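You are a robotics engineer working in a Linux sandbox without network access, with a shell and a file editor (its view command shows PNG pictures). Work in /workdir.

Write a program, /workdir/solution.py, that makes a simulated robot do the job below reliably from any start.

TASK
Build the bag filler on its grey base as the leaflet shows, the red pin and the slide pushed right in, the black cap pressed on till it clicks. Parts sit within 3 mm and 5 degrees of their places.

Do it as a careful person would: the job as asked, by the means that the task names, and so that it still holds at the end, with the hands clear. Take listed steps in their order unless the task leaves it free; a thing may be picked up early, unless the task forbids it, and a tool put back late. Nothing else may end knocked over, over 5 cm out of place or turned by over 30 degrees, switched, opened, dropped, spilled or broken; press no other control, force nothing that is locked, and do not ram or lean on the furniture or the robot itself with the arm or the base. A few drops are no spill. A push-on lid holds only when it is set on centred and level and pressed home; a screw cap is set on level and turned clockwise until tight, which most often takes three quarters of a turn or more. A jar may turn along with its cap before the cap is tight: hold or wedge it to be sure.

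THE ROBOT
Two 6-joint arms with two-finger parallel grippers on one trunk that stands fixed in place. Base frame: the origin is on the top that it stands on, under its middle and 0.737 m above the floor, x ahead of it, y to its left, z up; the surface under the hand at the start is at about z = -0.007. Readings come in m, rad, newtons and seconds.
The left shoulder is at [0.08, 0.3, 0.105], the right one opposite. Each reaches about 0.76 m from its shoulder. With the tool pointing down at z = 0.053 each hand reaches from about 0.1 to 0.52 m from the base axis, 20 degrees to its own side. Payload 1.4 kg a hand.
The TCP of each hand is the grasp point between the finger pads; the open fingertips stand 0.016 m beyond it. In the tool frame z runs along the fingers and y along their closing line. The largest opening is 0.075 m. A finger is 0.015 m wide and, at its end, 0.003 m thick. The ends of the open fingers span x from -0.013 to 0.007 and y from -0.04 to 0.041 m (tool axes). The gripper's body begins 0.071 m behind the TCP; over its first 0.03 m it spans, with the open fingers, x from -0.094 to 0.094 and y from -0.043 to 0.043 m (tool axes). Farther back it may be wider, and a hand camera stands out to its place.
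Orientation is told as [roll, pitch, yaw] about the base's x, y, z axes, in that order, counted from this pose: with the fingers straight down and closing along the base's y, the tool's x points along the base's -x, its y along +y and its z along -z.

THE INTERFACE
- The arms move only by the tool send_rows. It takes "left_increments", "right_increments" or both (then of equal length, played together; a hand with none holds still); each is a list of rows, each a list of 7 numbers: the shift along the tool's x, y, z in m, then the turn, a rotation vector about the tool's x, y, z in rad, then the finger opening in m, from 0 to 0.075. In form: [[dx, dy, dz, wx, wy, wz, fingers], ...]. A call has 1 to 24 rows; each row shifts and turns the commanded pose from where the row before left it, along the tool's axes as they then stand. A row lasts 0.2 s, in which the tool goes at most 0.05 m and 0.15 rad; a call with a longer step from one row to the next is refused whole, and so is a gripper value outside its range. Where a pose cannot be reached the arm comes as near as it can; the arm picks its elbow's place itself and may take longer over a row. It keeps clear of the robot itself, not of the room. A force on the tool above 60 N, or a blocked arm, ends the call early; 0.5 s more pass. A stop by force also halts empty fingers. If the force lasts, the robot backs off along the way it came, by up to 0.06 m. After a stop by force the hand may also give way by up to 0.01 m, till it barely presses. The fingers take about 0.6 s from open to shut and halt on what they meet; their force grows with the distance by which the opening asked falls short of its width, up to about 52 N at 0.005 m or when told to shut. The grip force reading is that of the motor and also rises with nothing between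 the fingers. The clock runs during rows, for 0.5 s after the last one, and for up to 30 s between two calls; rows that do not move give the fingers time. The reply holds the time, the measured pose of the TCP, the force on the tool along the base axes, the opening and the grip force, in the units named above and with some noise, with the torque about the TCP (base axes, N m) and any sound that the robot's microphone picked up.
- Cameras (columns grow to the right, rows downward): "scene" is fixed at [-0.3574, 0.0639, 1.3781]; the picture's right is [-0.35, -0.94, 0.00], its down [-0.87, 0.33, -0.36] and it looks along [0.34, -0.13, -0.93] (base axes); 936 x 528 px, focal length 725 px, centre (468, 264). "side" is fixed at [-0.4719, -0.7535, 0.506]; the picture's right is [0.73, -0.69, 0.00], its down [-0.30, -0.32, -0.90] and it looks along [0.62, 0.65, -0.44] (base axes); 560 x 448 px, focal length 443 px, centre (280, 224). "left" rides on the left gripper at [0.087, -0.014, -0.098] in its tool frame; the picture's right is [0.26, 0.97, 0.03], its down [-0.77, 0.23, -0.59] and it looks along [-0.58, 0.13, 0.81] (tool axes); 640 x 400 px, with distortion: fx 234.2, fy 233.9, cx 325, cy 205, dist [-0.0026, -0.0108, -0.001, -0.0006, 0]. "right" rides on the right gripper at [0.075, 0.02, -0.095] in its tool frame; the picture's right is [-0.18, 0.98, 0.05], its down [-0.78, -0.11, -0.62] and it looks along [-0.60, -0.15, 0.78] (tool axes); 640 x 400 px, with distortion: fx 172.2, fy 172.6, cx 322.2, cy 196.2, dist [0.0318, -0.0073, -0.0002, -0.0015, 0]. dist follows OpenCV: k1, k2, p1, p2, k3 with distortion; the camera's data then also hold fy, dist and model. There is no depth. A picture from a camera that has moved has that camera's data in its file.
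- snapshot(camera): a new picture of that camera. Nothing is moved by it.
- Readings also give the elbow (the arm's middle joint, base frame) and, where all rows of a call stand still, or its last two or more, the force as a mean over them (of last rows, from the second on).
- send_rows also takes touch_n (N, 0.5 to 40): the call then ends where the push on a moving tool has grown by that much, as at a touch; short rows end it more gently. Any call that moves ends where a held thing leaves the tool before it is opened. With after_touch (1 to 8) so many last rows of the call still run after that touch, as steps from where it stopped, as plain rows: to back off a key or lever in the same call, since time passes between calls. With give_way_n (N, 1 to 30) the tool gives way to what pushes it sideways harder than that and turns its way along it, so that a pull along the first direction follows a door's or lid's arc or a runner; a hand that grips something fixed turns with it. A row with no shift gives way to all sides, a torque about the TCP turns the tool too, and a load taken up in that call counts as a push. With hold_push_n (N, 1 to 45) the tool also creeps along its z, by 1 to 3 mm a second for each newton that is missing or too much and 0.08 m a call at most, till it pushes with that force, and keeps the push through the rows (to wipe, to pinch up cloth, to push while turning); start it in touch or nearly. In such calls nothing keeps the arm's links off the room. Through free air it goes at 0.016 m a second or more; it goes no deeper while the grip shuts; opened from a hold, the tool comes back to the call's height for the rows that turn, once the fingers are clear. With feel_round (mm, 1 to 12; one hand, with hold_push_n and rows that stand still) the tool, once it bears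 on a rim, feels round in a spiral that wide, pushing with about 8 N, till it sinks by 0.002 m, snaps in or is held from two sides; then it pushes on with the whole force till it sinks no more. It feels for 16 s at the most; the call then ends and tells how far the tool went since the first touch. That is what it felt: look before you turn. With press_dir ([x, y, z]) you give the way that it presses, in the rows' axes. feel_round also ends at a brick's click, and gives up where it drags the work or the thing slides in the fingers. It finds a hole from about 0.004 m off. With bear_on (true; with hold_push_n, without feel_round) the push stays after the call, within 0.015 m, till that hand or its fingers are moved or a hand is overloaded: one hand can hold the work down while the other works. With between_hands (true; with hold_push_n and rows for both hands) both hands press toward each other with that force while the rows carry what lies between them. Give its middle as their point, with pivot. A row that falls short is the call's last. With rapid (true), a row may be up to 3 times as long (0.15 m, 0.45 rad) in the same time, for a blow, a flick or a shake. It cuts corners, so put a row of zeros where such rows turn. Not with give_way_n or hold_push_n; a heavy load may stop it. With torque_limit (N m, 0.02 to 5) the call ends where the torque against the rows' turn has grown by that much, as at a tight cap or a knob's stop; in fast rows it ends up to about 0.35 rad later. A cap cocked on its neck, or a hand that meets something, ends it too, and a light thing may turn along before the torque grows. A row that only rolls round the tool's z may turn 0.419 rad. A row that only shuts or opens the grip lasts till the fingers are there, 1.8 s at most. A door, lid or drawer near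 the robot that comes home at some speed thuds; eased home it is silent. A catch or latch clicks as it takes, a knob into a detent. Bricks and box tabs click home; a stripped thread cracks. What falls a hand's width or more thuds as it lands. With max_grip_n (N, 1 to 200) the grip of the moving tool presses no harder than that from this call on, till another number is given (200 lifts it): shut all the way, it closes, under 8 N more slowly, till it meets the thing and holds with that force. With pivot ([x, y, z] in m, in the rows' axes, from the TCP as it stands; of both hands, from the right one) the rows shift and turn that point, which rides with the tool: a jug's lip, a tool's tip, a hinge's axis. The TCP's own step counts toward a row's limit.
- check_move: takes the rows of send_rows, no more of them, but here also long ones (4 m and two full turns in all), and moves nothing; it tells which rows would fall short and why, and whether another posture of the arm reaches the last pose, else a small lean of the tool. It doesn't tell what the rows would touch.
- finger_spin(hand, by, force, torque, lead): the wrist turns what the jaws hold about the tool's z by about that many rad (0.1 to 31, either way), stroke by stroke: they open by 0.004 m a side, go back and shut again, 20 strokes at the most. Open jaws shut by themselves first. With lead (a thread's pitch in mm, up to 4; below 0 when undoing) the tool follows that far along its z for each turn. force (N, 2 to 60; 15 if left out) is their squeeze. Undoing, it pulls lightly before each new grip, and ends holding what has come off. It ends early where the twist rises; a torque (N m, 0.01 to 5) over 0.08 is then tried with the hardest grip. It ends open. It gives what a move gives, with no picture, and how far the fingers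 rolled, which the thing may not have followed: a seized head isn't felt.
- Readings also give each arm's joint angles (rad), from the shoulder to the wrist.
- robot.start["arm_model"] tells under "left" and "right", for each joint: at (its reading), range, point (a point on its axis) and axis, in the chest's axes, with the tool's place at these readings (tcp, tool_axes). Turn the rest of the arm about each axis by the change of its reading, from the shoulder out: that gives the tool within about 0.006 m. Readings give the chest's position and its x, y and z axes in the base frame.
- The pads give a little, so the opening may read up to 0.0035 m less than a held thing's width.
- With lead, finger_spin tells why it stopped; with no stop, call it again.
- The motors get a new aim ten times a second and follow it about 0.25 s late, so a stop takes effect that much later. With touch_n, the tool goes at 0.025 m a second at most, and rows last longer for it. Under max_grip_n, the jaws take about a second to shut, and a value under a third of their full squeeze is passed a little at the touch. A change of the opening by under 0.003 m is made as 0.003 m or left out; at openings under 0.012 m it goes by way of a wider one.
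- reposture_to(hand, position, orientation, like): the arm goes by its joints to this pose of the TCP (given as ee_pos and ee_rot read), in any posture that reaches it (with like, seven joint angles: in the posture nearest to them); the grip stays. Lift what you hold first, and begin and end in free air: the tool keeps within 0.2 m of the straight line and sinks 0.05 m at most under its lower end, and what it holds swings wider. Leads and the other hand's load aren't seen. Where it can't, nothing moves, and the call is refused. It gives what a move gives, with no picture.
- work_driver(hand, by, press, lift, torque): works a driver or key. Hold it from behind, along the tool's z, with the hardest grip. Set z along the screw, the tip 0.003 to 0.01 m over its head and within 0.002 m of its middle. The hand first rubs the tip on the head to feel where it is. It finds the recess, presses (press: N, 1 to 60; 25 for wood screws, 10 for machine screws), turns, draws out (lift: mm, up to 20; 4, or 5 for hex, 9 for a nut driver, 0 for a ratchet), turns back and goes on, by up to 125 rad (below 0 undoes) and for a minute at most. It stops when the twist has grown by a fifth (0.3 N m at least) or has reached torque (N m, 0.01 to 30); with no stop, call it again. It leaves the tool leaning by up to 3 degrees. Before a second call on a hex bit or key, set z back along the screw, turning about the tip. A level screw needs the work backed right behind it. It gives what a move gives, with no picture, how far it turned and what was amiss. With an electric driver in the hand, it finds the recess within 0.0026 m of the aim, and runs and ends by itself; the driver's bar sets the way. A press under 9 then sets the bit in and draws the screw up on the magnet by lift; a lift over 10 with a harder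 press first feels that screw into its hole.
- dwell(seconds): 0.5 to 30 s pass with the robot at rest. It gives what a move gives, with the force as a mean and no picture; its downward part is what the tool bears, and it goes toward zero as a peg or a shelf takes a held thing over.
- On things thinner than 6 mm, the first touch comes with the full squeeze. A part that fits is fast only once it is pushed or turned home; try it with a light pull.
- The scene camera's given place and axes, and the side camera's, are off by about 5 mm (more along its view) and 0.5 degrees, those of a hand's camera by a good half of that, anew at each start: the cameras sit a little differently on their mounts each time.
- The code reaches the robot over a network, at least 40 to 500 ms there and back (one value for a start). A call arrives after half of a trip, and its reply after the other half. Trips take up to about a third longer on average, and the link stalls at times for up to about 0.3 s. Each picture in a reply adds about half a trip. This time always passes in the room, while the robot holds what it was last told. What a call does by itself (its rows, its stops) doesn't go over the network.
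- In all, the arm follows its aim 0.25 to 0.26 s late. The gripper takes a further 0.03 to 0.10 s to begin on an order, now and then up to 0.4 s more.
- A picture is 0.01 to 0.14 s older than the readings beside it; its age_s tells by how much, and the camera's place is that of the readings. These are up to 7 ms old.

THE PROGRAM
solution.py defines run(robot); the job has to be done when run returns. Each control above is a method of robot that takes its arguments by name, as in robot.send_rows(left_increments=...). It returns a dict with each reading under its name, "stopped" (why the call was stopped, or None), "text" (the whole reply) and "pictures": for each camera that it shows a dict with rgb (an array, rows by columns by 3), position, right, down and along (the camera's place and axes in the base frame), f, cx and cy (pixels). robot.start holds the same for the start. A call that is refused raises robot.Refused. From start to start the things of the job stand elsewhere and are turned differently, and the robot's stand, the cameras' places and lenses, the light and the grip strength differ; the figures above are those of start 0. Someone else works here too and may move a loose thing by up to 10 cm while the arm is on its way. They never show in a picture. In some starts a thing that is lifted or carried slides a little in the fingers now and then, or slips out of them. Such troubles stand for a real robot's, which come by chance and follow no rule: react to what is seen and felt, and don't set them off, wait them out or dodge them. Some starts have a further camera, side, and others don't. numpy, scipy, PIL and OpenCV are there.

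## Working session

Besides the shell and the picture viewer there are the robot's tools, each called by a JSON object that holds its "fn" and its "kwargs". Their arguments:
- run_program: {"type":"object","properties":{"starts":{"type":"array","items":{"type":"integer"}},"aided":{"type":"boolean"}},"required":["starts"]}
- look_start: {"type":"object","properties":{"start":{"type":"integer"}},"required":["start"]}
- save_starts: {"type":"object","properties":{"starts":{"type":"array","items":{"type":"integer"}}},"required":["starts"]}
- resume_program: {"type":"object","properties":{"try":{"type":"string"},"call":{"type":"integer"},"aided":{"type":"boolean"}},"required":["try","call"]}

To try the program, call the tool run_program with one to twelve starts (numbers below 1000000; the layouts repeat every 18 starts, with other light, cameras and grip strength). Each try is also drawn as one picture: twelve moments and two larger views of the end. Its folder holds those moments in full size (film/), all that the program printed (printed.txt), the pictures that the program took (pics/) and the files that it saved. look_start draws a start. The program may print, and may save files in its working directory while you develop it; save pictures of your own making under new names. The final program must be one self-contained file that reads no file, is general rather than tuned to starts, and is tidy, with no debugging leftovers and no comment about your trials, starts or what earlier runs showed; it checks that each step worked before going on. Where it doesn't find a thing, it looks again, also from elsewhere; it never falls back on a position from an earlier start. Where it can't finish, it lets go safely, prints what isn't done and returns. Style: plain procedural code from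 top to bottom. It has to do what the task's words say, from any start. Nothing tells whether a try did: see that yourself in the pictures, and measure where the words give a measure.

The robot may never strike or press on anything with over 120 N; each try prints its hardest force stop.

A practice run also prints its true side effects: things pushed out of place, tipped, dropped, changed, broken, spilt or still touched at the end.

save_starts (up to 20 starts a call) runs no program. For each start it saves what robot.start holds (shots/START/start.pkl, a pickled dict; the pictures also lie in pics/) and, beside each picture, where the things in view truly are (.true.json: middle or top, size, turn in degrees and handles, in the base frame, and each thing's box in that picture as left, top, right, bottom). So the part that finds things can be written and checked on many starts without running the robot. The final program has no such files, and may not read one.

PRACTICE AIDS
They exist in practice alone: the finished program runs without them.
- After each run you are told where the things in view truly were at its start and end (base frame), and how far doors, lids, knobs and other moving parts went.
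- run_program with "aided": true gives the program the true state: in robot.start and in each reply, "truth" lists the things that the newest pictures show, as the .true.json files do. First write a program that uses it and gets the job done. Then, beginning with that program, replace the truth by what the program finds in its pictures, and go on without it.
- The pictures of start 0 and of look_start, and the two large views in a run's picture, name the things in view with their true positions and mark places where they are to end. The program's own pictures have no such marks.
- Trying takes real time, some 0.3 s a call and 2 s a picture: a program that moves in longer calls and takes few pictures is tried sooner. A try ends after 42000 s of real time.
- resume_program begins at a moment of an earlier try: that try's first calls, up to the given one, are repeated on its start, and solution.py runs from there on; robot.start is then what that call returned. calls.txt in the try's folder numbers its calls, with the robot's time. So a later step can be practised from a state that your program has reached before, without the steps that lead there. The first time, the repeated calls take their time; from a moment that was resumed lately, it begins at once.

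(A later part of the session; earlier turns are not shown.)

View /workdir/v/a.png

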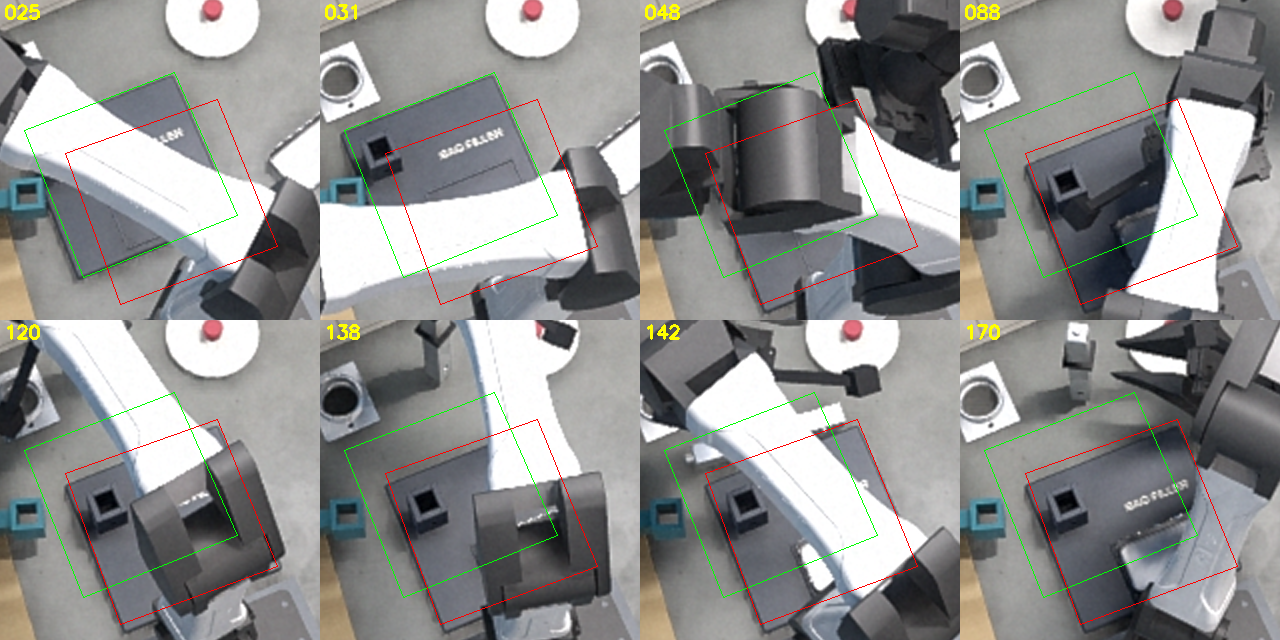

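```bash
cd /workdir; md5sum solution.py dev/bak17/final.py; ls dev; ls runs | tail -40; wc -l dev/p*.py
```

```text
70945c2c2431e0cbd3a1207b7d10f69e  solution.py
70945c2c2431e0cbd3a1207b7d10f69e  dev/bak17/final.py
ba.pkl
ba.py
bak10
bak11
bak12
bak13
bak14
bak15
bak16
bak17
bak7
bak8
bak9
base0.py
brief.sh
build.py
calls.py
colours.pkl
creep.py
depth.py
ed.py
ends.py
err.py
fake0.py
find.txt
fing.py
harness.py
judge.py
kin0.py
last_dev.py
lib.py
m1.py
m2.py
m3.py
m4.py
m5.py
m6.py
m7.py
moved.txt
moves.py
names.py
order.txt
p0_head.py
p10_find.py
p10b_survey.py
p11_steps.py
p12_main.py
p1_solids.py
p2_parts.py
p3_arm.py
p3a_cam.py
p4_world.py
p5_fit.py
p6_room.py
p7_move.py
p8_look.py
p9_grips.py
path.py
ph2.pkl
ph3.pkl
phantom.pkl
probe.py
probe2.py
rect.py
refit.py
replay.py
selfP.pkl
shapes_par.py
sheet.py
slides.py
slips.py
t.py
t2.py
t_cal0.py
t_cal1.py
t_cam.py
t_cam2.py
t_cam3.py
t_cam4.py
t_cam5.py
t_colours.py
t_edge.py
t_ekf.py
t_find.py
t_head.py
t_map.py
t_mem.py
t_moved.py
t_novel.py
t_phantom.py
t_pin.py
t_plan.py
t_refind.py
t_rest.py
t_self.py
t_self2.py
t_self3.py
t_self4.py
t_why.py
views0.py
x.npy
050_start404
050_start405
050_start406
050_start407
050_start408
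050_start409
051_start406
051_start410
051_start411
051_start412
051_start413
051_start414
051_start415
051_start416
051_start417
052_start406
053_start418
053_start419
053_start420
053_start421
053_start422
053_start423
053_start424
053_start425
053_start426
054_start427
054_start428
054_start429
054_start430
054_start431
054_start432
054_start433
054_start434
054_start435
055_start427
056_start427
057_start427
058_start427
059_start427
060_start435
    13 dev/p0_head.py
   265 dev/p10_find.py
   155 dev/p10b_survey.py
   387 dev/p11_steps.py
   101 dev/p12_main.py
   197 dev/p1_solids.py
    81 dev/p2_parts.py
    67 dev/p3_arm.py
    49 dev/p3a_cam.py
   188 dev/p4_world.py
   150 dev/p5_fit.py
   162 dev/p6_room.py
   194 dev/p7_move.py
   101 dev/p8_look.py
   231 dev/p9_grips.py
    13 dev/path.py
     5 dev/probe.py
     7 dev/probe2.py
  2366 total
```

```bash
cd /workdir/dev; cat p9_grips.py
```

```text
# ---------------------------------------------------------------- where each part goes and how it may be held

UPHILL = np.array([-0.96, 0.27, 0])


def about_z(count):
    return turn(2, np.arange(count) * 2 * np.pi / count)


def grips(point, heading, width, most, cost=0.0, best=0, axes=np.eye(4)):
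    """Ways to pinch a point (mm), closing along a heading in the xy plane of the axes, tilted by up to most degrees."""
    level = shift(np.array(point) * MM) @ axes @ turn(2, np.radians(heading - 90)) @ turn(1, np.pi)
    return [{"pose": level @ turn(2, flip) @ turn(1, np.radians(tilt)) @ shift(0, 0, -depth * MM), "width": width * MM,
             "opening": min(75, width + spare) * MM, "cost": cost + extra + ((abs(tilt) - best) / 45) ** 2}
            for flip in (0, np.pi) for tilt in range(-most, most + 1, 8)
            for depth, spare, extra in ((8, 22, 0), (8, 13, 0.2), (11, 10, 0.7))]


def place(parent, origin, depth, symmetry, holds, axes=np.eye(4), way=UP, tip=0, lean=0, reach=0,
          sides=((1, 1, 0), (1, -1, 0), (-1, 1, 0), (-1, -1, 0)), push=((0, 0, 0), DOWN, 0), shorts=(0,), uphill=0):
    """A part's pose on its parent and how it gets there; mm, degrees and newtons.

    It comes in against the way, over the depth. Its leading end lies at the height tip and enters leaning toward one
    of the sides, where its edge has that reach (below 0 for a sleeve). It is let go short of its place, by as little of
    the shorts as there is room for, and then pushed home: at a point, in a direction and with a force. The head's weight
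    makes the work lean, so a part with much play is aimed a little uphill."""
    aims = np.outer(shorts, np.negative(push[1])) + uphill * UPHILL
    return {"parent": parent, "pose": shift(np.array(origin) * MM) @ axes, "depth": depth * MM, "way": np.array(way),
            "turns": about_z(symmetry), "grips": sum(holds, []), "tip": UP * tip * MM, "lean": np.radians(lean),
            "reach": reach * MM, "sides": unit(np.array(sides, float)), "button": np.array(push[0]) * MM,
            "push": np.array(push[1], float), "force": push[2], "shorts": shift(aims * MM)}


PARTS = {
    "dish": place("base", (20, -42, 12), 3.3, 2, [grips((x, 0, 15), 90, 56, 48, abs(x) / 40) for x in (0, -22, 22)]
                  + [grips((44.5, 0, 15), 0, 1, 48, 1.2), grips((0, 27.5, 15), 90, 1, 48, 1.2)], lean=4, reach=48),
    "column": place("base", (-55, 35, 12), 48, 2,
                    [grips((0, 0, 132), heading, 20, 80, best=25) for heading in (0, 90)]
                    + [grips((0, 0, z), heading, 20, 96, cost, 60) for z, cost in ((80, 0.3), (68, 0.6)) for heading in (0, 90)],
                    lean=6, reach=14),
    "pin": place("base", (-55, 3.7, 34), 39, 36,
                 [grips((0, 0, z), 0, 18, 72, cost, 25, turn(0, np.pi / 2)) for z, cost in ((6, 0), (3, 0.2))]
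                 + [grips((0, 0, 27), 90, 54, 0, 2, 0, turn(0, np.pi / 2))],
                 turn(0, -np.pi / 2), (0, -1, 0), tip=54, push=((0, 0, 0), UP, 3), shorts=(3, 6, 9, 12, 16, 20)),
    "head": place("column", (0, 0, 85), 51, 1,
                  [grips((0, 0, 62), 0, 30.8, 48, 1.5), grips((0, 0, 48), 90, 30.8, 56, 2)]
                  + [grips((x, y, 45), 0, 7.7, 48, cost) for x, y, cost in ((46.5, -27, 0), (46.5, 27, 1), (104.2, -20, 0.5))],
                  tip=22.2, lean=6, reach=-14),
    "cap": place("column", (0, 0, 158), 10, 24, [grips((0, 0, 12), 90, 28, 48)], lean=6, reach=-6,
                 push=((0, 0, 14), DOWN, 48)),
    "spout": place("head", (75.3, -77.2, -27), 34, 24, [grips((0, 0, 46), 90, 54, 56)], lean=3, reach=16),
    "slide": place("head", (75.3, 0.6, 31.8), 20.7, 1, [grips((0, -51, 33), 90, 11, 48), grips((0, -51, 33), 0, 26.6, 48, 0.5)],
                   lean=4, reach=24, sides=((1, 0, 0), (-1, 0, 0)), push=((0, -57, 25), (0, 1, 0), 3), shorts=(5,)),
    "cover": place("head", (75.3, 0, 54.2), 10.3, 2, [grips((0, 0, 17.5), heading, 47.2, 48) for heading in range(0, 180, 20)]),
    "hopper": place("cover", (0, 0, 5.1), 17, 24, [grips((46.6, 0, 76), 0, 3, 56)], lean=3, reach=20, uphill=0.7),
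    "lid": place("hopper", (0, 0, 77.7), 6.3, 24, [grips((0, 0, 22), 90, 20, 48)], lean=2, reach=43, uphill=1.1),
}
TURNING_GRIPS = {name: sum([grips(*pinch, 180, 1, 120) for pinch in pinches], []) for name, pinches in {
    "column": [((0, 0, z), heading, 20) for z in (35, 80) for heading in (0, 90)],
    "dish": [((0, 0, 7), 90, 56)], "head": [((0, 0, 35), 90, 30.8), ((104.2, 0, 42), 0, 7.7)], "cap": [((0, 0, 4), 90, 28)],
    "spout": [((0, 0, 12), 90, 32)], "slide": [((0, -10, 8), 0, 48.4), ((0, -51, 33), 90, 11)],
    "cover": [((0, 0, 2), 90, 60), ((0, 0, 15), 0, 47.2)], "hopper": [((0, 0, 10), 90, 40.4)], "lid": [((0, 0, 20), 90, 20)]}.items()}
RETREAT = shift(np.outer([0, 0.015, 0.045], DOWN))
BACK = RETREAT[-1]
HOVER = 0.02


def symmetry(name):
    return 4 if name == "column" else len(PARTS[name]["turns"]) if name in PARTS else 1


def rest_poses(name):
    """The ways in which the thing can lie on a level top, the upright one first."""
    body = BODY[name]
    if name not in PARTS:
        return [np.eye(4)]
    middle, downs = body["inside"].mean(0), [DOWN]
    faces = ConvexHull(body["corners"]).equations
    heights = -faces @ np.r_[middle, 1]
    for down, height in sorted(zip(faces[:, :3], heights), key=lambda face: face[1]):
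        rocked = unit(down + 0.15 * unit(np.cross(down, np.random.default_rng(0).normal(size=(40, 3)))))
        steady_there = (((body["corners"] - middle) @ rocked.T).max(0) > height - 0.25 * MM).all()
        if steady_there and (apply(about_z(symmetry(name)), np.array(downs)) @ down).max() < 0.97:
            downs.append(down)
    poses = [pose_of(Rotation.align_vectors([DOWN], [down])[0].as_matrix()) for down in downs]
    return [shift(0, 0, -apply(pose, body["corners"])[:, 2].min()) @ pose for pose in poses]


def goal_of(world, name):
    """Where the part belongs; a parent that is not built yet counts as built."""
    parent = PARTS[name]["parent"]
    below = where(world, parent) if parent in world["built"] else goal_of(world, parent)
    return below @ PARTS[name]["pose"]


def way_out(world, name):
    return where(world, "base")[:3, :3] @ PARTS[name]["way"]


def entries(world, name):
    """The poses in which the part may be let go at its place, the lifts that take it out of there, and their costs."""
    part, goal, way = PARTS[name], goal_of(world, name), way_out(world, name)
    poses = goal @ part["shorts"]
    out = (poses - goal)[:, :3, 3] @ way
    return poses, np.outer(part["depth"] - out + HOVER, way), (out / 0.011) ** 3


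def usable_grips(world, hand, name):
    """The grips in which nothing but the pads touches the part; there are further ones for a part that has tipped over.

    They cost more where the fingers pass close by it, and where the camera misses what lies before its leading end."""
    part, body, result = PARTS[name], [(BODY[name], np.eye(4))], []
    view, before = view_of(world["robot"].start["pictures"][hand]), part["tip"] - 0.025 * part["way"] @ part["pose"][:3, :3]
    for grip in part["grips"] + (TURNING_GRIPS.get(name, []) if where(world, name)[2, 2] < 0.5 else []):
        shut, wide = (hand_balls(world, hand, opening) for opening in (grip["width"] + 5 * MM, grip["opening"]))
        beside = gaps(body, apply(grip["pose"] @ RETREAT, wide[:, :3]), wide[:, 3]).min()
        clear = gaps(body, apply(grip["pose"], shut[:, :3]), shut[:, 3])
        if beside > MM and clear > 0.3 * MM:
            sees = in_picture(view, project(view, apply(inv(grip["pose"] @ world["mount"][hand]), [before])))[0]
            extra = shortage(beside, 6 * MM) + 4 * shortage(clear, 1.5 * MM) + 1.2 * (not sees)
            result.append({**grip, "hand": hand, "cost": grip["cost"] + extra})
    return result


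def shortage(gap, ample):
    return np.maximum(1 - gap / ample, 0) ** 2


def failure_costs(world, hand, tools):
    """A cost for tool poses that are like those at which something has failed."""
    return sum(2.5 * np.exp(-2 * (((tools - pose) * [1, 1, 1, 15]) ** 2).sum((1, 2))) for pose in world["failed"][hand])


def tool_costs(world, grip, tools, lifts, things, spare, margin):
    """What it costs to work at each tool pose, and to draw back or to lift from there; inf without reach or room."""
    hand, stages = grip["hand"], np.concatenate([tools @ RETREAT[:, None], [shift(lifts) @ tools, tools]])
    joints = joints_for(root(world, hand), stages)
    slack, strain = joint_room(joints - joint_error(world, hand)).min(0), (joints[0] / [4, 3, 9, 9, 1.5, 3.5]) ** 2
    free = np.tile(np.where(slack > spare, 1.0, -1.0), (len(stages), 1))
    wide, shut = (hand_balls(world, hand, grip[key]) for key in ("opening", "width"))
    for stage in (0, 2, 3, 1, 4):
        left = free.min(0) > margin
        if left.any():
            free[stage, left] = room(world, hand, joints[stage, left], wide if stage < len(RETREAT) else shut, things)
    costs = (strain.sum(1) + 3 * np.maximum(0.25 - slack, 0) + shortage(free[1::2].min(0), 0.012)
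             + 1.5 * shortage(free.min(0), 0.005) + 4 * (free.min(0) < MM) + failure_costs(world, hand, tools))
    return np.where(free.min(0) > margin, costs, np.inf)


def work_costs(world, name, holds, poses, lifts, spare=0.08, margin=MM):
    """What it costs to hold the part at the poses and move it by their lifts; by grip, pose and symmetric turn."""
    things, turns = surroundings(world, [name]), PARTS[name]["turns"]
    costs, kinds = np.zeros((len(holds), len(poses), len(turns))), [(grip["hand"], grip["opening"]) for grip in holds]
    for kind in set(kinds):
        alike = [i for i in range(len(holds)) if kinds[i] == kind]
        for some in np.array_split(alike, min(len(alike), costs[alike].size // 1500 + 1)):
            tools = poses[:, None] @ turns @ np.array([holds[i]["pose"] for i in some])[:, None, None]
            moves = np.broadcast_to(np.reshape(lifts, (-1, 1, 3)), tools.shape[:3] + (3,))
            costs[some] = tool_costs(world, holds[some[0]], tools.reshape(-1, 4, 4), moves.reshape(-1, 3), things,
                                     spare, margin).reshape(tools.shape[:3])
    return costs


def free_spots(world, name, any_side=False):
    """Some poses in which the part can be set down on free table within reach, on its handiest side or on any."""
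    body, things, rests, result = BODY[name], surroundings(world, [name])[:-1], rest_poses(name), []
    spots = np.array([(x, y, 0) for x in np.arange(0.14, 0.57, 0.03) for y in np.arange(-0.21, 0.61, 0.03)])
    spots = spots[(spots[:, 1] > world["rightmost"]) & (np.linalg.norm(np.abs(spots) - shoulder("left"), axis=1) < 0.52)]
    for rest in rests if any_side else [rests[name in ("head", "pin")]]:
        poses = shift(spots)[:, None] @ about_z(12) @ shift(-apply(rest, body["middle"]) * [1, 1, 0]) @ rest
        poses = where(world, "table") @ world["dice"].permutation(poses.reshape(-1, 4, 4))
        skin = apply(rest, np.vstack([body["skin"], body["inside"][:200]]))
        footprint = apply(inv(rest), thinned(np.vstack([skin, skin * [1, 1, 0]]), 0.015))
        free = gaps(things, apply(poses, footprint), 0.0, 0.025)
        result.append(poses[np.argsort(-free)[:min(120, (free > 0.016).sum())]])
    return np.concatenate(result) @ world["dice"].choice(about_z(symmetry(name)), sum(map(len, result)))


def detour_costs(world, name, holds, taking, giving, spots, shun):
    """By grip and spot, the cost of setting the part down there and taking it on to its place with one or two new grips."""
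    count, prices = min(120, 900 // len(PARTS[name]["turns"])), np.array([grip["cost"] for grip in holds])
    some = np.unique([np.argsort(np.minimum(costs, 99) + world["dice"].uniform(0, 1.5, len(holds)))[:count] for costs in (taking, giving)])
    there = np.full((len(holds), len(spots)), np.inf)
    there[some] = work_costs(world, name, [holds[i] for i in some], spots, UP * 0.04).min(2) + 1.5
    for _ in range(2):
        onward = (there + giving[:, None]).min(0)
        giving = np.minimum(giving, (there + onward).min(1) + prices + 2)
    for point in shun:
        onward += 30 * shortage(np.linalg.norm(apply(spots, BODY[name]["corners"]) - point, axis=2).min(1), 0.15)
    return taking[:, None] + there + onward


def plan_carry(world, name, shun=()):
    """The best way to take the part to its place, or to a spot from which a new grip can take it on.

    With points to shun, it is always a spot, far from them. Gives the cost, which is inf where there is no way, the
    grip, the symmetric turn of the part that goes with it, and the spot if there is one."""
    holds = [grip for hand in HANDS for grip in usable_grips(world, hand, name)]
    prices, (poses, lifts, outs) = np.array([grip["cost"] for grip in holds]), entries(world, name)
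    lift = UP * 0.05 if world["parent"][name] == "table" else lifts[0]
    here = work_costs(world, name, holds, where(world, name)[None], lift, 0.06, -4 * MM)[:, 0]
    taking = here.min(1) + prices
    endwise = [abs(PARTS[name]["way"] @ (PARTS[name]["pose"] @ grip["pose"])[:3, 1]) > 0.9 for grip in holds]
    for spare in (0.08, 0.045, 0.015):
        giving = 1.5 * ((work_costs(world, name, holds, poses, lifts, spare).min(2) + outs).min(1) + prices)
        giving[endwise] = np.inf
        if np.isfinite(giving.min()):
            break
    best = (here.min(1) + giving).argmin()
    cost, stop = np.inf if len(shun) else here[best].min() + giving[best], []
    for any_side, extra in ((False, 3.5), (True, 10)):
        spots = free_spots(world, name, any_side) if cost > taking.min() + giving.min() + extra else []
        totals = detour_costs(world, name, holds, taking, giving, spots, shun) if len(spots) else np.array(np.inf)
        totals = totals + any_side * WEIGHT.get(name, 0)
        if totals.min() < cost:
            cost, best, stop = totals.min(), totals.min(1).argmin(), spots[[totals.min(0).argmin()]]
    return {"cost": cost, "hand": holds[best]["hand"], "grip": holds[best], "lift": lift, "spots": stop,
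            "twist": PARTS[name]["turns"][here[best].argmin()]}


def destination(world, name, plan, poses, lifts, prices=0):
    """The best of the poses for letting go of the part as it is now held, or None. Turns the part's frame to suit."""
    grip = {**plan["grip"], "pose": inv(world["value"][name])}
    costs = work_costs(world, name, [grip], poses, lifts, 0.01, -1.5 * MM)[0] + np.reshape(prices, (-1, 1))
    pose, twist = np.unravel_index(costs.argmin(), costs.shape)
    if not np.isfinite(costs.min()):
        return None
    world["value"][name] = world["value"][name] @ inv(PARTS[name]["turns"][twist])
    return poses[pose]
```

```bash
cd /workdir/dev; cat p11_steps.py
```

```text
# ---------------------------------------------------------------- taking and setting down

PADS = np.array([0, 0, 0.008])


def rest_on(world, name, parent, pose, deviations):
    """Makes the thing ride on the parent, and takes in that it lies in this pose there, within the deviations."""
    attach(world, name, parent)
    learn(world, errors_of(name), between(world["value"][name], pose), deviations)


def squeeze(world, hand, name, grip):
    """Shuts the fingers on the part, which centres it between them. Tells whether they hold it."""
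    set_jaws(world, hand, 0.0)
    if not -4 * MM < world["opening"][hand] - grip["width"] < 3 * MM:
        if world["opening"][hand] < grip["width"] / 2:
            forget(world, name)
        return False
    attach(world, name, hand)
    world["held width"] = world["opening"][hand]
    doubt(world, name, spread(0.7, 3, 0.7, 4, 1.5, 4), PADS)
    held = world["value"][name]
    grip_now = held @ grip["pose"]
    rows = np.array([np.r_[0, 1, 0, np.cross(PADS - held[:3, 3], (0, 1, 0))], np.eye(6)[3], np.eye(6)[5]])
    learn(world, rows @ errors_of(name), np.array([-apply(grip_now, PADS)[1], -grip_now[2, 1], grip_now[0, 1]]), [0.4 * MM, 0.015, 0.015])
    return True


def see_held(world, views, name):
    """Finds how the part lies between the fingers, where it may have slid or swung. Tells whether the pictures show it."""
    fall = DOWN @ where(world, world["parent"][name])[:3, :3] * [1, 0, 1]
    twist = WEIGHT.get(name, 0) * np.cross(apply(world["value"][name], BODY[name]["skin"].mean(0)) - PADS, fall)[1]
    moves = [shift(far * MM * fall) for far in (2, 14, 27)]
    moves += [shift(PADS) @ turn(1, angle * np.sign(twist)) @ shift(-PADS) for angle in (0.45, 0.9) if abs(twist) > 0.1]
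    doubt(world, name, spread(0.7, 0.15, 0.7, 0.4, 2, 0.4), PADS)
    return recognise(world, views, [name], [unsure(world, name, spread(3.5, 0.3, 3.5, 1, 7, 1), move, PADS) for move in moves])


def soundly_held(world, name, plan):
    """Whether both pads still bear on the part."""
    pads = np.array([(0, side * plan["grip"]["width"] / 2, 0.009) for side in FINGER])
    return (abs(world["opening"][plan["hand"]] - plan["grip"]["width"]) < 4 * MM
            and distance(BODY[name], apply(inv(world["value"][name]), pads)).max() < 3 * MM)


def clings(world, hand, name, held):
    """Whether the part, which was held in this pose, has stayed on one of the opened fingers."""
    view, matches = see(world, hand), []
    for side in FINGER:
        trial, moved = at_readings(world, world["read"]), side * (world["opening"][hand] - world["held width"]) / 2
        believe(trial, name, hand, shift(0, moved, 0) @ held, spread(1, 1, 1, 1.5, 1.5, 1.5))
        matches.append(fit(trial, view, shapes_of([name]))[0])
    log(" clings?", np.array(matches) * 100, fit(world, view, shapes_of([name]))[0] * 100)
    return max(matches) > 0.58 and max(matches) > fit(world, view, shapes_of([name]))[0] + 0.15


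def let_go(world, hand, opening, parent="table"):
    """Eases the arm, opens the hand and draws it back. A part that comes along is put back and wiped off the finger."""
    name, start = held_by(world, hand), where(world, hand)
    held = world["value"].get(name)
    send(world, hand, np.array([world["read"][hand]] * 2))
    if name:
        attach(world, name, parent)
        doubt(world, name, spread(1, 1, 1, 1.5, 1.5, 1.5))
    set_jaws(world, hand, opening)
    glide(world, hand, where(world, hand) @ BACK, 0.012, 0.4)
    for force in (18, 24, 30):
        if not (name and clings(world, hand, name, held)):
            break
        glide(world, hand, start, 3 * MM, 0.3)
        exert(world, hand, [start] * 12, np.outer(np.sin(np.linspace(0, np.pi, 12)), force * DOWN), PADS, 0.5)
        glide(world, hand, start @ BACK, 0.012, 0.4)


def approach(world, hand, pose, opening):
    """Travels to a little above the pose, so that the arm's sag does no harm. Tells whether it got there."""
    joints = joints_for(root(world, hand), pose)
    return reachable(world, hand, joints) and any(travel(world, hand, joints - raised * np.eye(6)[1], opening)
                                                  for raised in (0.04, 0.015))


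def pick(world, name, plan):
    """Takes the part as planned and lifts it. Tells whether the hand has it."""
    hand, grip, parent = plan["hand"], plan["grip"], world["parent"][name]
    world["value"][name] = world["value"][name] @ plan["twist"]
    if not approach(world, hand, where(world, name) @ grip["pose"] @ BACK, grip["opening"]):
        return False
    for back in (0.045, 0.022):
        glide(world, hand, where(world, name) @ grip["pose"] @ shift(0, 0, -back), 4 * MM)
        if not recognise(world, [see(world, hand)], [name], [unsure(world, name, spread(6, 6, 0.5, 0.5, 0.5, 5))]):
            glide(world, hand, where(world, name) @ grip["pose"] @ BACK, 8 * MM)
            return False
    if glide(world, hand, where(world, name) @ grip["pose"], pace=0.3) and squeeze(world, hand, name, grip):
        plan["origin"], start = where(world, name), where(world, hand)
        glide(world, hand, shift(plan["lift"]) @ start, 8 * MM, 0.3)
        view = see(world, hand)
        if see_held(world, [view], name) or not edge_pieces(world, view, shapes_of([name])):
            return True
        glide(world, hand, shift(0.05 * plan["lift"]) @ start, 3 * MM, 0.2)
    let_go(world, hand, grip["opening"], parent)
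    return False


def bring(world, name, hand, pose):
    """Carries the part to the pose, and looks on the way whether it has slid. Tells whether it is there."""
    make_way(world, hand, pose @ inv(world["value"][name]))
    for raised in (0.13, 0):
        joints = joints_for(root(world, hand), pose @ inv(world["value"][name])) - raised * np.eye(6)[1]
        there = reachable(world, hand, joints) and travel(world, hand, joints)
        if there and raised:
            see_held(world, [see(world, hand)], name)
    return there


def set_down(world, name, plan):
    """Puts the held part on the planned spot, or on another, or back where it came from, or else on what is under it."""
    hand, lift = plan["hand"], UP * 0.04
    for spots in (plan["spots"], free_spots(world, name), plan["origin"][None], free_spots(world, name, True)):
        spot = destination(world, name, plan, spots, lift) if len(spots) else None
        if spot is not None and bring(world, name, hand, shift(0.7 * lift) @ spot):
            see_held(world, [see(world, hand)], name)
            tool = spot @ inv(world["value"][name])
            glide(world, hand, shift(0, 0, 0.012) @ tool)
            exert(world, hand, [shift(0, 0, z * MM) @ tool for z in np.linspace(10, -4, 8)], shake=FADING / 2)
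            return let_go(world, hand, plan["grip"]["opening"])
    for _ in range(5):
        gap = room(world, hand, true_joints(world, hand)[None], carried_by(world, hand, 0.075), surroundings(world))[0]
        glide(world, hand, shift(0, 0, -max(gap, 0)) @ where(world, hand), 5 * MM)
    let_go(world, hand, plan["grip"]["opening"])
    lose(world, name, "had to be set down where it was")


# ---------------------------------------------------------------- putting a part in its place

def mouth_of(world, name, plan):
    """The pose of the part's leading end as it begins to enter, and how deep it goes in from there while it is held."""
    part, goal, way = PARTS[name], goal_of(world, name), way_out(world, name)
    entry = goal @ plan["short"]
    depth = part["depth"] - (entry - goal)[:3, 3] @ way
    return shift(way * depth) @ entry @ shift(part["tip"]), depth


def tool_for(world, name, plan, height):
    """The tool pose that holds the part's leading end so far out from the mouth of its place."""
    return shift(way_out(world, name) * height) @ mouth_of(world, name, plan)[0] @ inv(world["value"][name] @ shift(PARTS[name]["tip"]))


def height_over(world, name, plan):
    """How far the part's leading end is out from the mouth of its place."""
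    return (apply(where(world, name), PARTS[name]["tip"]) - mouth_of(world, name, plan)[0][:3, 3]) @ way_out(world, name)


def sight(world, name, plan):
    """Looks at the held part and at its place with both hands' cameras. Tells whether both are where they should be."""
    hand = plan["hand"]
    glide(world, hand, tool_for(world, name, plan, 0.7 * HOVER), 3 * MM)
    views = [see(world, hand)]
    seen = int(see_work(world, views[0]))
    for _ in range(2 - seen):
        mouth, depth = mouth_of(world, name, plan)
        points = mouth[:3, 3] + np.outer([-0.005, 0.015], way_out(world, name))
        across = unit(np.cross((where(world, views[0]["camera"]) - mouth)[:3, 3], UP))
        seated = tool_for(world, name, plan, -depth)
        avoid = arm_at(world, hand, seated) + arm_at(world, hand, seated @ BACK) + [(BODY[name], goal_of(world, name))]
        view = look_at(world, [OTHER[hand]], points, [across + 0.4 * UP, -across + 0.4 * UP], 0.15, avoid)
        if view and see_work(world, view):
            views, seen = [view] + views, seen + 1
    if not seen:
        locate(world, "base")
        return False
    return see_held(world, views, name) and missed_by(world, hand, tool_for(world, name, plan, 0.7 * HOVER)) < 0.03


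def insert(world, name, plan, attempt):
    """Enters one edge of the leaning part, draws it against the wall, rights it and works it in. Tells whether it is."""
    hand, part, way = plan["hand"], PARTS[name], way_out(world, name)
    mouth, depth = mouth_of(world, name, plan)
    grip = world["value"][name] @ shift(part["tip"])
    sides = part["sides"] @ where(world, "base")[:3, :3].T * np.sign(part["reach"])
    toward = sides[np.argsort(sides @ (mouth[:3, 3] - shoulder(hand)))[attempt % len(sides)]]
    axis, offset = np.cross(way, toward) * np.sign(part["reach"]) * part["lean"], part["lean"] * 0.033

    def poses(start, end, count):
        """From one to another height, shift toward the wall and share of the lean."""
        return [nudged(mouth, np.r_[way * up + toward * aside, axis * lean]) @ inv(grip)
                for up, aside, lean in np.linspace(start, end, count)]

    above = abs(part["reach"]) * part["lean"] + 4 * MM
    if not glide(world, hand, poses((above, -offset, 1), (0, 0, 0), 1)[0], 0.8 * MM):
        log(" unsteady", off_goal(world, name))
        return False
    log(" hover", off_goal(world, name))
    down, drag, point, rising = -2.5 * way, 0.6 * toward, grip[:3, 3], np.linspace(0, 1, 8)[:, None]
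    exert(world, hand, poses((above, -offset, 1), (-4 * MM, -offset, 1), 10), shake=0.8)
    log(" touch", off_goal(world, name))
    if part["lean"]:
        level = height_over(world, name, plan)
        exert(world, hand, poses((level - 2 * MM, -offset, 1), (level - MM, MM, 1), 8), (0.6 * down + drag) * rising, point, 0.8)
        log(" drag ", off_goal(world, name))
        level = height_over(world, name, plan)
        exert(world, hand, poses((level - MM, MM, 1), (level - 2 * MM, 0.5 * MM, -0.15), 12), 0.8 * down + drag, point, 0.8)
        log(" erect", off_goal(world, name))
    for force in (0.4, 1, 2, 4):
        level = height_over(world, name, plan)
        end = max(level - 0.03 if level < -3 * MM else level - 6 * MM, -depth - MM)
        exert(world, hand, poses((level - MM, 0, 0), (end, 0, 0), 12), force * down, point, 0.8)
        if name == "pin":
            see_work(world, see(world, hand))
        log(" push ", off_goal(world, name), world["reply"][hand + "_wrist_force"])
        gained = level - height_over(world, name, plan)
        if level - gained < 1 * MM - depth or (gained < 1 * MM and level > -3 * MM):
            break
    exert(world, hand, [where(world, hand)] * 6, 0.6 * down, point, FADING[2:] / 2)
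    log(" relax", off_goal(world, name))
    return level - gained + depth < min(8 * MM, 0.6 * depth)


def deliver(world, name, plan):
    """Puts the held part in its place and lets go of it; where this grip won't do, it is set down instead."""
    hand = plan["hand"]
    for attempt in range(0 if len(plan["spots"]) else 5):
        entry = destination(world, name, plan, *entries(world, name))
        if entry is None or not soundly_held(world, name, plan):
            log("grip won't do", entry is None)
            break
        plan["short"] = inv(goal_of(world, name)) @ entry
        hover = tool_for(world, name, plan, HOVER)
        if missed_by(world, hand, hover) > 0.025 and not bring(world, name, hand, hover @ world["value"][name]):
            log("not brought")
            break
        if sight(world, name, plan):
            if insert(world, name, plan, attempt):
                return let_go(world, hand, plan["grip"]["opening"], PARTS[name]["parent"])
            out = way_out(world, name) * (HOVER - height_over(world, name, plan))
            glide(world, hand, shift(out) @ where(world, hand), 6 * MM, 0.2)
    log("set down")
    if "short" in plan:
        world["failed"][hand].append(tool_for(world, name, plan, -mouth_of(world, name, plan)[1]))
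    set_down(world, name, plan)


# ---------------------------------------------------------------- checking a part and pushing it home

def misfit(world, name):
    """How far the part is out of its place, in shares of what may pass."""
    part, pose, goal, middle = PARTS[name], where(world, name), goal_of(world, name), BODY[name]["middle"]
    offsets = inv(goal @ part["turns"]) @ pose
    offset = offsets[np.trace(offsets, axis1=1, axis2=2).argmax()]
    angles = between(np.eye(4), offset)[3:5 if len(part["turns"]) > 4 else 6]
    limits = (2.6 - np.abs(part["push"]) * (1.0 if part["force"] else 0.6)) * MM
    return max(np.abs((apply(offset, middle) - middle) / limits).max(), np.linalg.norm(angles) / np.radians(4))


def inspect(world, name, views, slack):
    """Finds how the part lies at its place. Tells whether the pictures show it there."""
    views = [view for view in views if view and see_work(world, view)]
    raised = where(world, PARTS[name]["parent"])[:3, :3].T @ way_out(world, name) * PARTS[name]["depth"] / 2
    others = [unsure(world, name, slack), unsure(world, name, 2 * slack, shift(raised))]
    return bool(views) and recognise(world, views, [name], others) and has_colour(world, views, name)


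def side_view(world, name, hands):
    """A picture of the part from across the way that it is pushed in."""
    sides = (where(world, "base") @ about_z(2 if name in ("pin", "slide") else 8))[:, :3, 0] + 0.6 * UP
    button = apply(where(world, name), PARTS[name]["button"] + np.outer([0, 0.008], PARTS[name]["push"]))
    return look_at(world, hands, button if PARTS[name]["force"] else outline_of(world, name), sides, 0.13 + BODY[name]["radius"] / 2)


def press_options(world, hand, name, wrists):
    """For each set of wrist angles: the cost of pushing with them, the fingers' touching point, and the joint angles at
    the end and at the start of the push."""
    part = PARTS[name]
    start, end = apply(where(world, name), part["button"]), apply(goal_of(world, name), part["button"])
    direction = goal_of(world, name)[:3, :3] @ part["push"]
    swing = np.arctan2(*(end - shoulder(hand))[1::-1])
    axes = tool_pose(root(world, hand), np.c_[np.tile([swing, 0, 0], (len(wrists), 1)), wrists])[:, :3, :3]
    inward = direction @ axes
    tips = (np.tanh(inward * [5, 5, 0]) * [6, 2.5, 0] + [0, 0, 16]) * MM
    joints = joints_for(root(world, hand), np.array([pose_of(axes, point - (axes @ tips[..., None])[..., 0])
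                                        for point in (end, start - 0.02 * direction)]))
    leads = torques_for(hand, joints[0], tips, part["force"] * direction) / STIFFNESS
    spare = joint_room(np.array([joints[0], joints[1], joints[0] + leads]) - joint_error(world, hand)).min(0)
    costs = (2 * (1 - inward[:, 2]) + 6 * np.abs(leads[:, 3:]).sum(1) + 8 * np.abs(leads[:, :3]).sum(1)
             + 3 * np.maximum(0.25 - spare, 0) + ((joints[0] / [4, 3, 9, 9, 2.5, 3.5]) ** 2).sum(1))
    return np.where((spare > 0.04) & (inward[:, 2] > 0.3), costs, np.inf), tips, joints


def plan_press(world, hand, name):
    """The best way for the shut fingertips to push the part home: its cost, the tool's last pose, the touching point."""
    carried, plan = hand_balls(world, hand, 0.0), {"hand": hand, "cost": np.inf}
    wrists = world["dice"].uniform([0.1, -1.3, -1.8], [2.4, 1.3, 1.8], (6000, 3))
    for width in (0.12, 0.04, 0):
        costs, tips, joints = press_options(world, hand, name, wrists)
        best = np.argsort(costs)[:min(900, np.isfinite(costs).sum())]
        if not len(best):
            break
        tools = tool_pose(root(world, hand), joints[0, best])
        free = np.minimum(*[room(world, hand, stage[best], carried, surroundings(world, [name])) for stage in joints])
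        beside = gaps([(BODY[name], goal_of(world, name))], apply(tools, carried[carried[:, 2] < 0.005, :3]), 0.0)
        costs = costs[best] + 2 * shortage(free, 0.012) + failure_costs(world, hand, tools)
        costs[np.minimum(free, beside) < 2 * MM] = np.inf
        if costs.min() < plan["cost"]:
            plan.update(cost=costs.min(), tool=tools[costs.argmin()], tip=tips[best[costs.argmin()]])
        wrists = wrists[best[costs.argmin()]] + world["dice"].normal(0, width, (500, 3)) * [1, 1, 2]
    return plan


def press(world, name, plan, force):
    """Pushes the part home with the shut fingertips, harder and harder, until it clicks or the force is reached.

    Tells whether the push could be made as planned."""
    part, hand, axes, tip = PARTS[name], plan["hand"], plan["tool"][:3, :3], plan["tip"]
    direction = goal_of(world, name)[:3, :3] @ part["push"]

    def touching(pose, gap):
        return pose_of(axes, apply(pose, part["button"]) - axes @ tip - gap * direction)

    if not (make_way(world, hand, plan["tool"]) and approach(world, hand, touching(where(world, name), 0.02), 0.0)):
        log("no press")
        return False
    glide(world, hand, shift(0, 0, 4 * MM) @ touching(where(world, name), 0.015), 4 * MM)
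    view = see(world, hand)
    if not see_work(world, view):
        locate(world, "base")
        return False
    recognise(world, [view], [name])
    start, end = touching(where(world, name), 0.005), touching(goal_of(world, name), 0)
    if missed_by(world, hand, start) > 0.03 or not glide(world, hand, start, 0.8 * MM):
        log("press unsteady")
        return False
    before = 0
    log(" press", hand, plan["cost"], direction @ axes, between(end, where(world, hand)) * U)
    amiss = exert(world, hand, nudged(start, np.linspace(0, 1, 12)[:, None] * between(start, end)), shake=0.8)
    while before < force and not amiss and not world["clicked"]:
        log("   ", before, between(end, where(world, hand)) * U, world["reply"][hand + "_wrist_force"])
        forces = np.linspace(before, min(before + (8 if before < 30 else 4), force), 6)
        amiss, before = exert(world, hand, [end] * 6, np.outer(forces, direction), tip, 0.5), forces[-1]
    log("   ", before, between(end, where(world, hand)) * U, world["reply"][hand + "_wrist_force"])
    if not amiss:
        exert(world, hand, [end] * 6, np.outer(np.linspace(before, 0, 6), direction), tip)
    glide(world, hand, shift(0, 0, 5 * MM) @ touching(goal_of(world, name), 0.025), 8 * MM)
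    along = np.abs(part["pose"][:3, :3] @ part["push"])
    believe(world, name, part["parent"], part["pose"], spread(*(0.7 + 2 * along), 1, 1, 1))
    doubt(world, "base", spread(1, 1, 0, 0, 0, 0.7))
    return not amiss


def push_home(world, name):
    """Presses the part until it clicks, if it is the cap, or else is seen to be right in. Tells whether it is."""
    part = PARTS[name]
    along, rear = np.abs(part["pose"][:3, :3] @ part["push"]), (part["button"] + BODY[name]["middle"]) / 2
    for attempt in range(4):
        aside = np.cross(apply(inv(goal_of(world, name)) @ where(world, name), rear) - rear, part["push"])
        plan = min([plan_press(world, hand, name) for hand in HANDS], key=lambda option: option["cost"])
        if np.linalg.norm(aside) > 6 * MM or not np.isfinite(plan["cost"]):
            log("no push", aside, plan["cost"])
            break
        if not press(world, name, plan, part["force"] + 1.5 * attempt):
            world["failed"][plan["hand"]].append(plan["tool"])
        seen = inspect(world, name, [side_view(world, name, HANDS)], spread(*(0.5 + 4 * along), 1, 1, 1))
        log("pressed", off_goal(world, name), misfit(world, name))
        if world["clicked"] if name == "cap" else seen and misfit(world, name) < 0.85 + 0.2 * attempt:
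            return True
        if not (seen or locate(world, "base")):
            break
    return False


def seat(world, name, hands, leeway):
    """Checks the part at its place, first from where these hands are, and pushes it home where it has to be.

    Tells whether it sits right."""
    slack, pushed = spread(2, 4, 2, 2, 2, 2) if name == "pin" else spread(4, 4, 4, 6, 6, 6), PARTS[name]["force"] > 0
    doubt(world, "base", spread(0.7, 0.7, 0, 0, 0, 0.3))
    seen = inspect(world, name, [see(world, hand) for hand in hands], slack)
    for hand in HANDS:
        log("let go", seen, off_goal(world, name), misfit(world, name))
        if not seen or (misfit(world, name) > 1 and not pushed):
            doubt(world, name, slack / 4)
            seen |= inspect(world, name, [side_view(world, name, [hand])], slack)
    if name == "cap" and world["clicked"]:
        return True
    if not seen:
        forget(world, name)
    return seen and (push_home(world, name) if pushed else misfit(world, name) < leeway)
```

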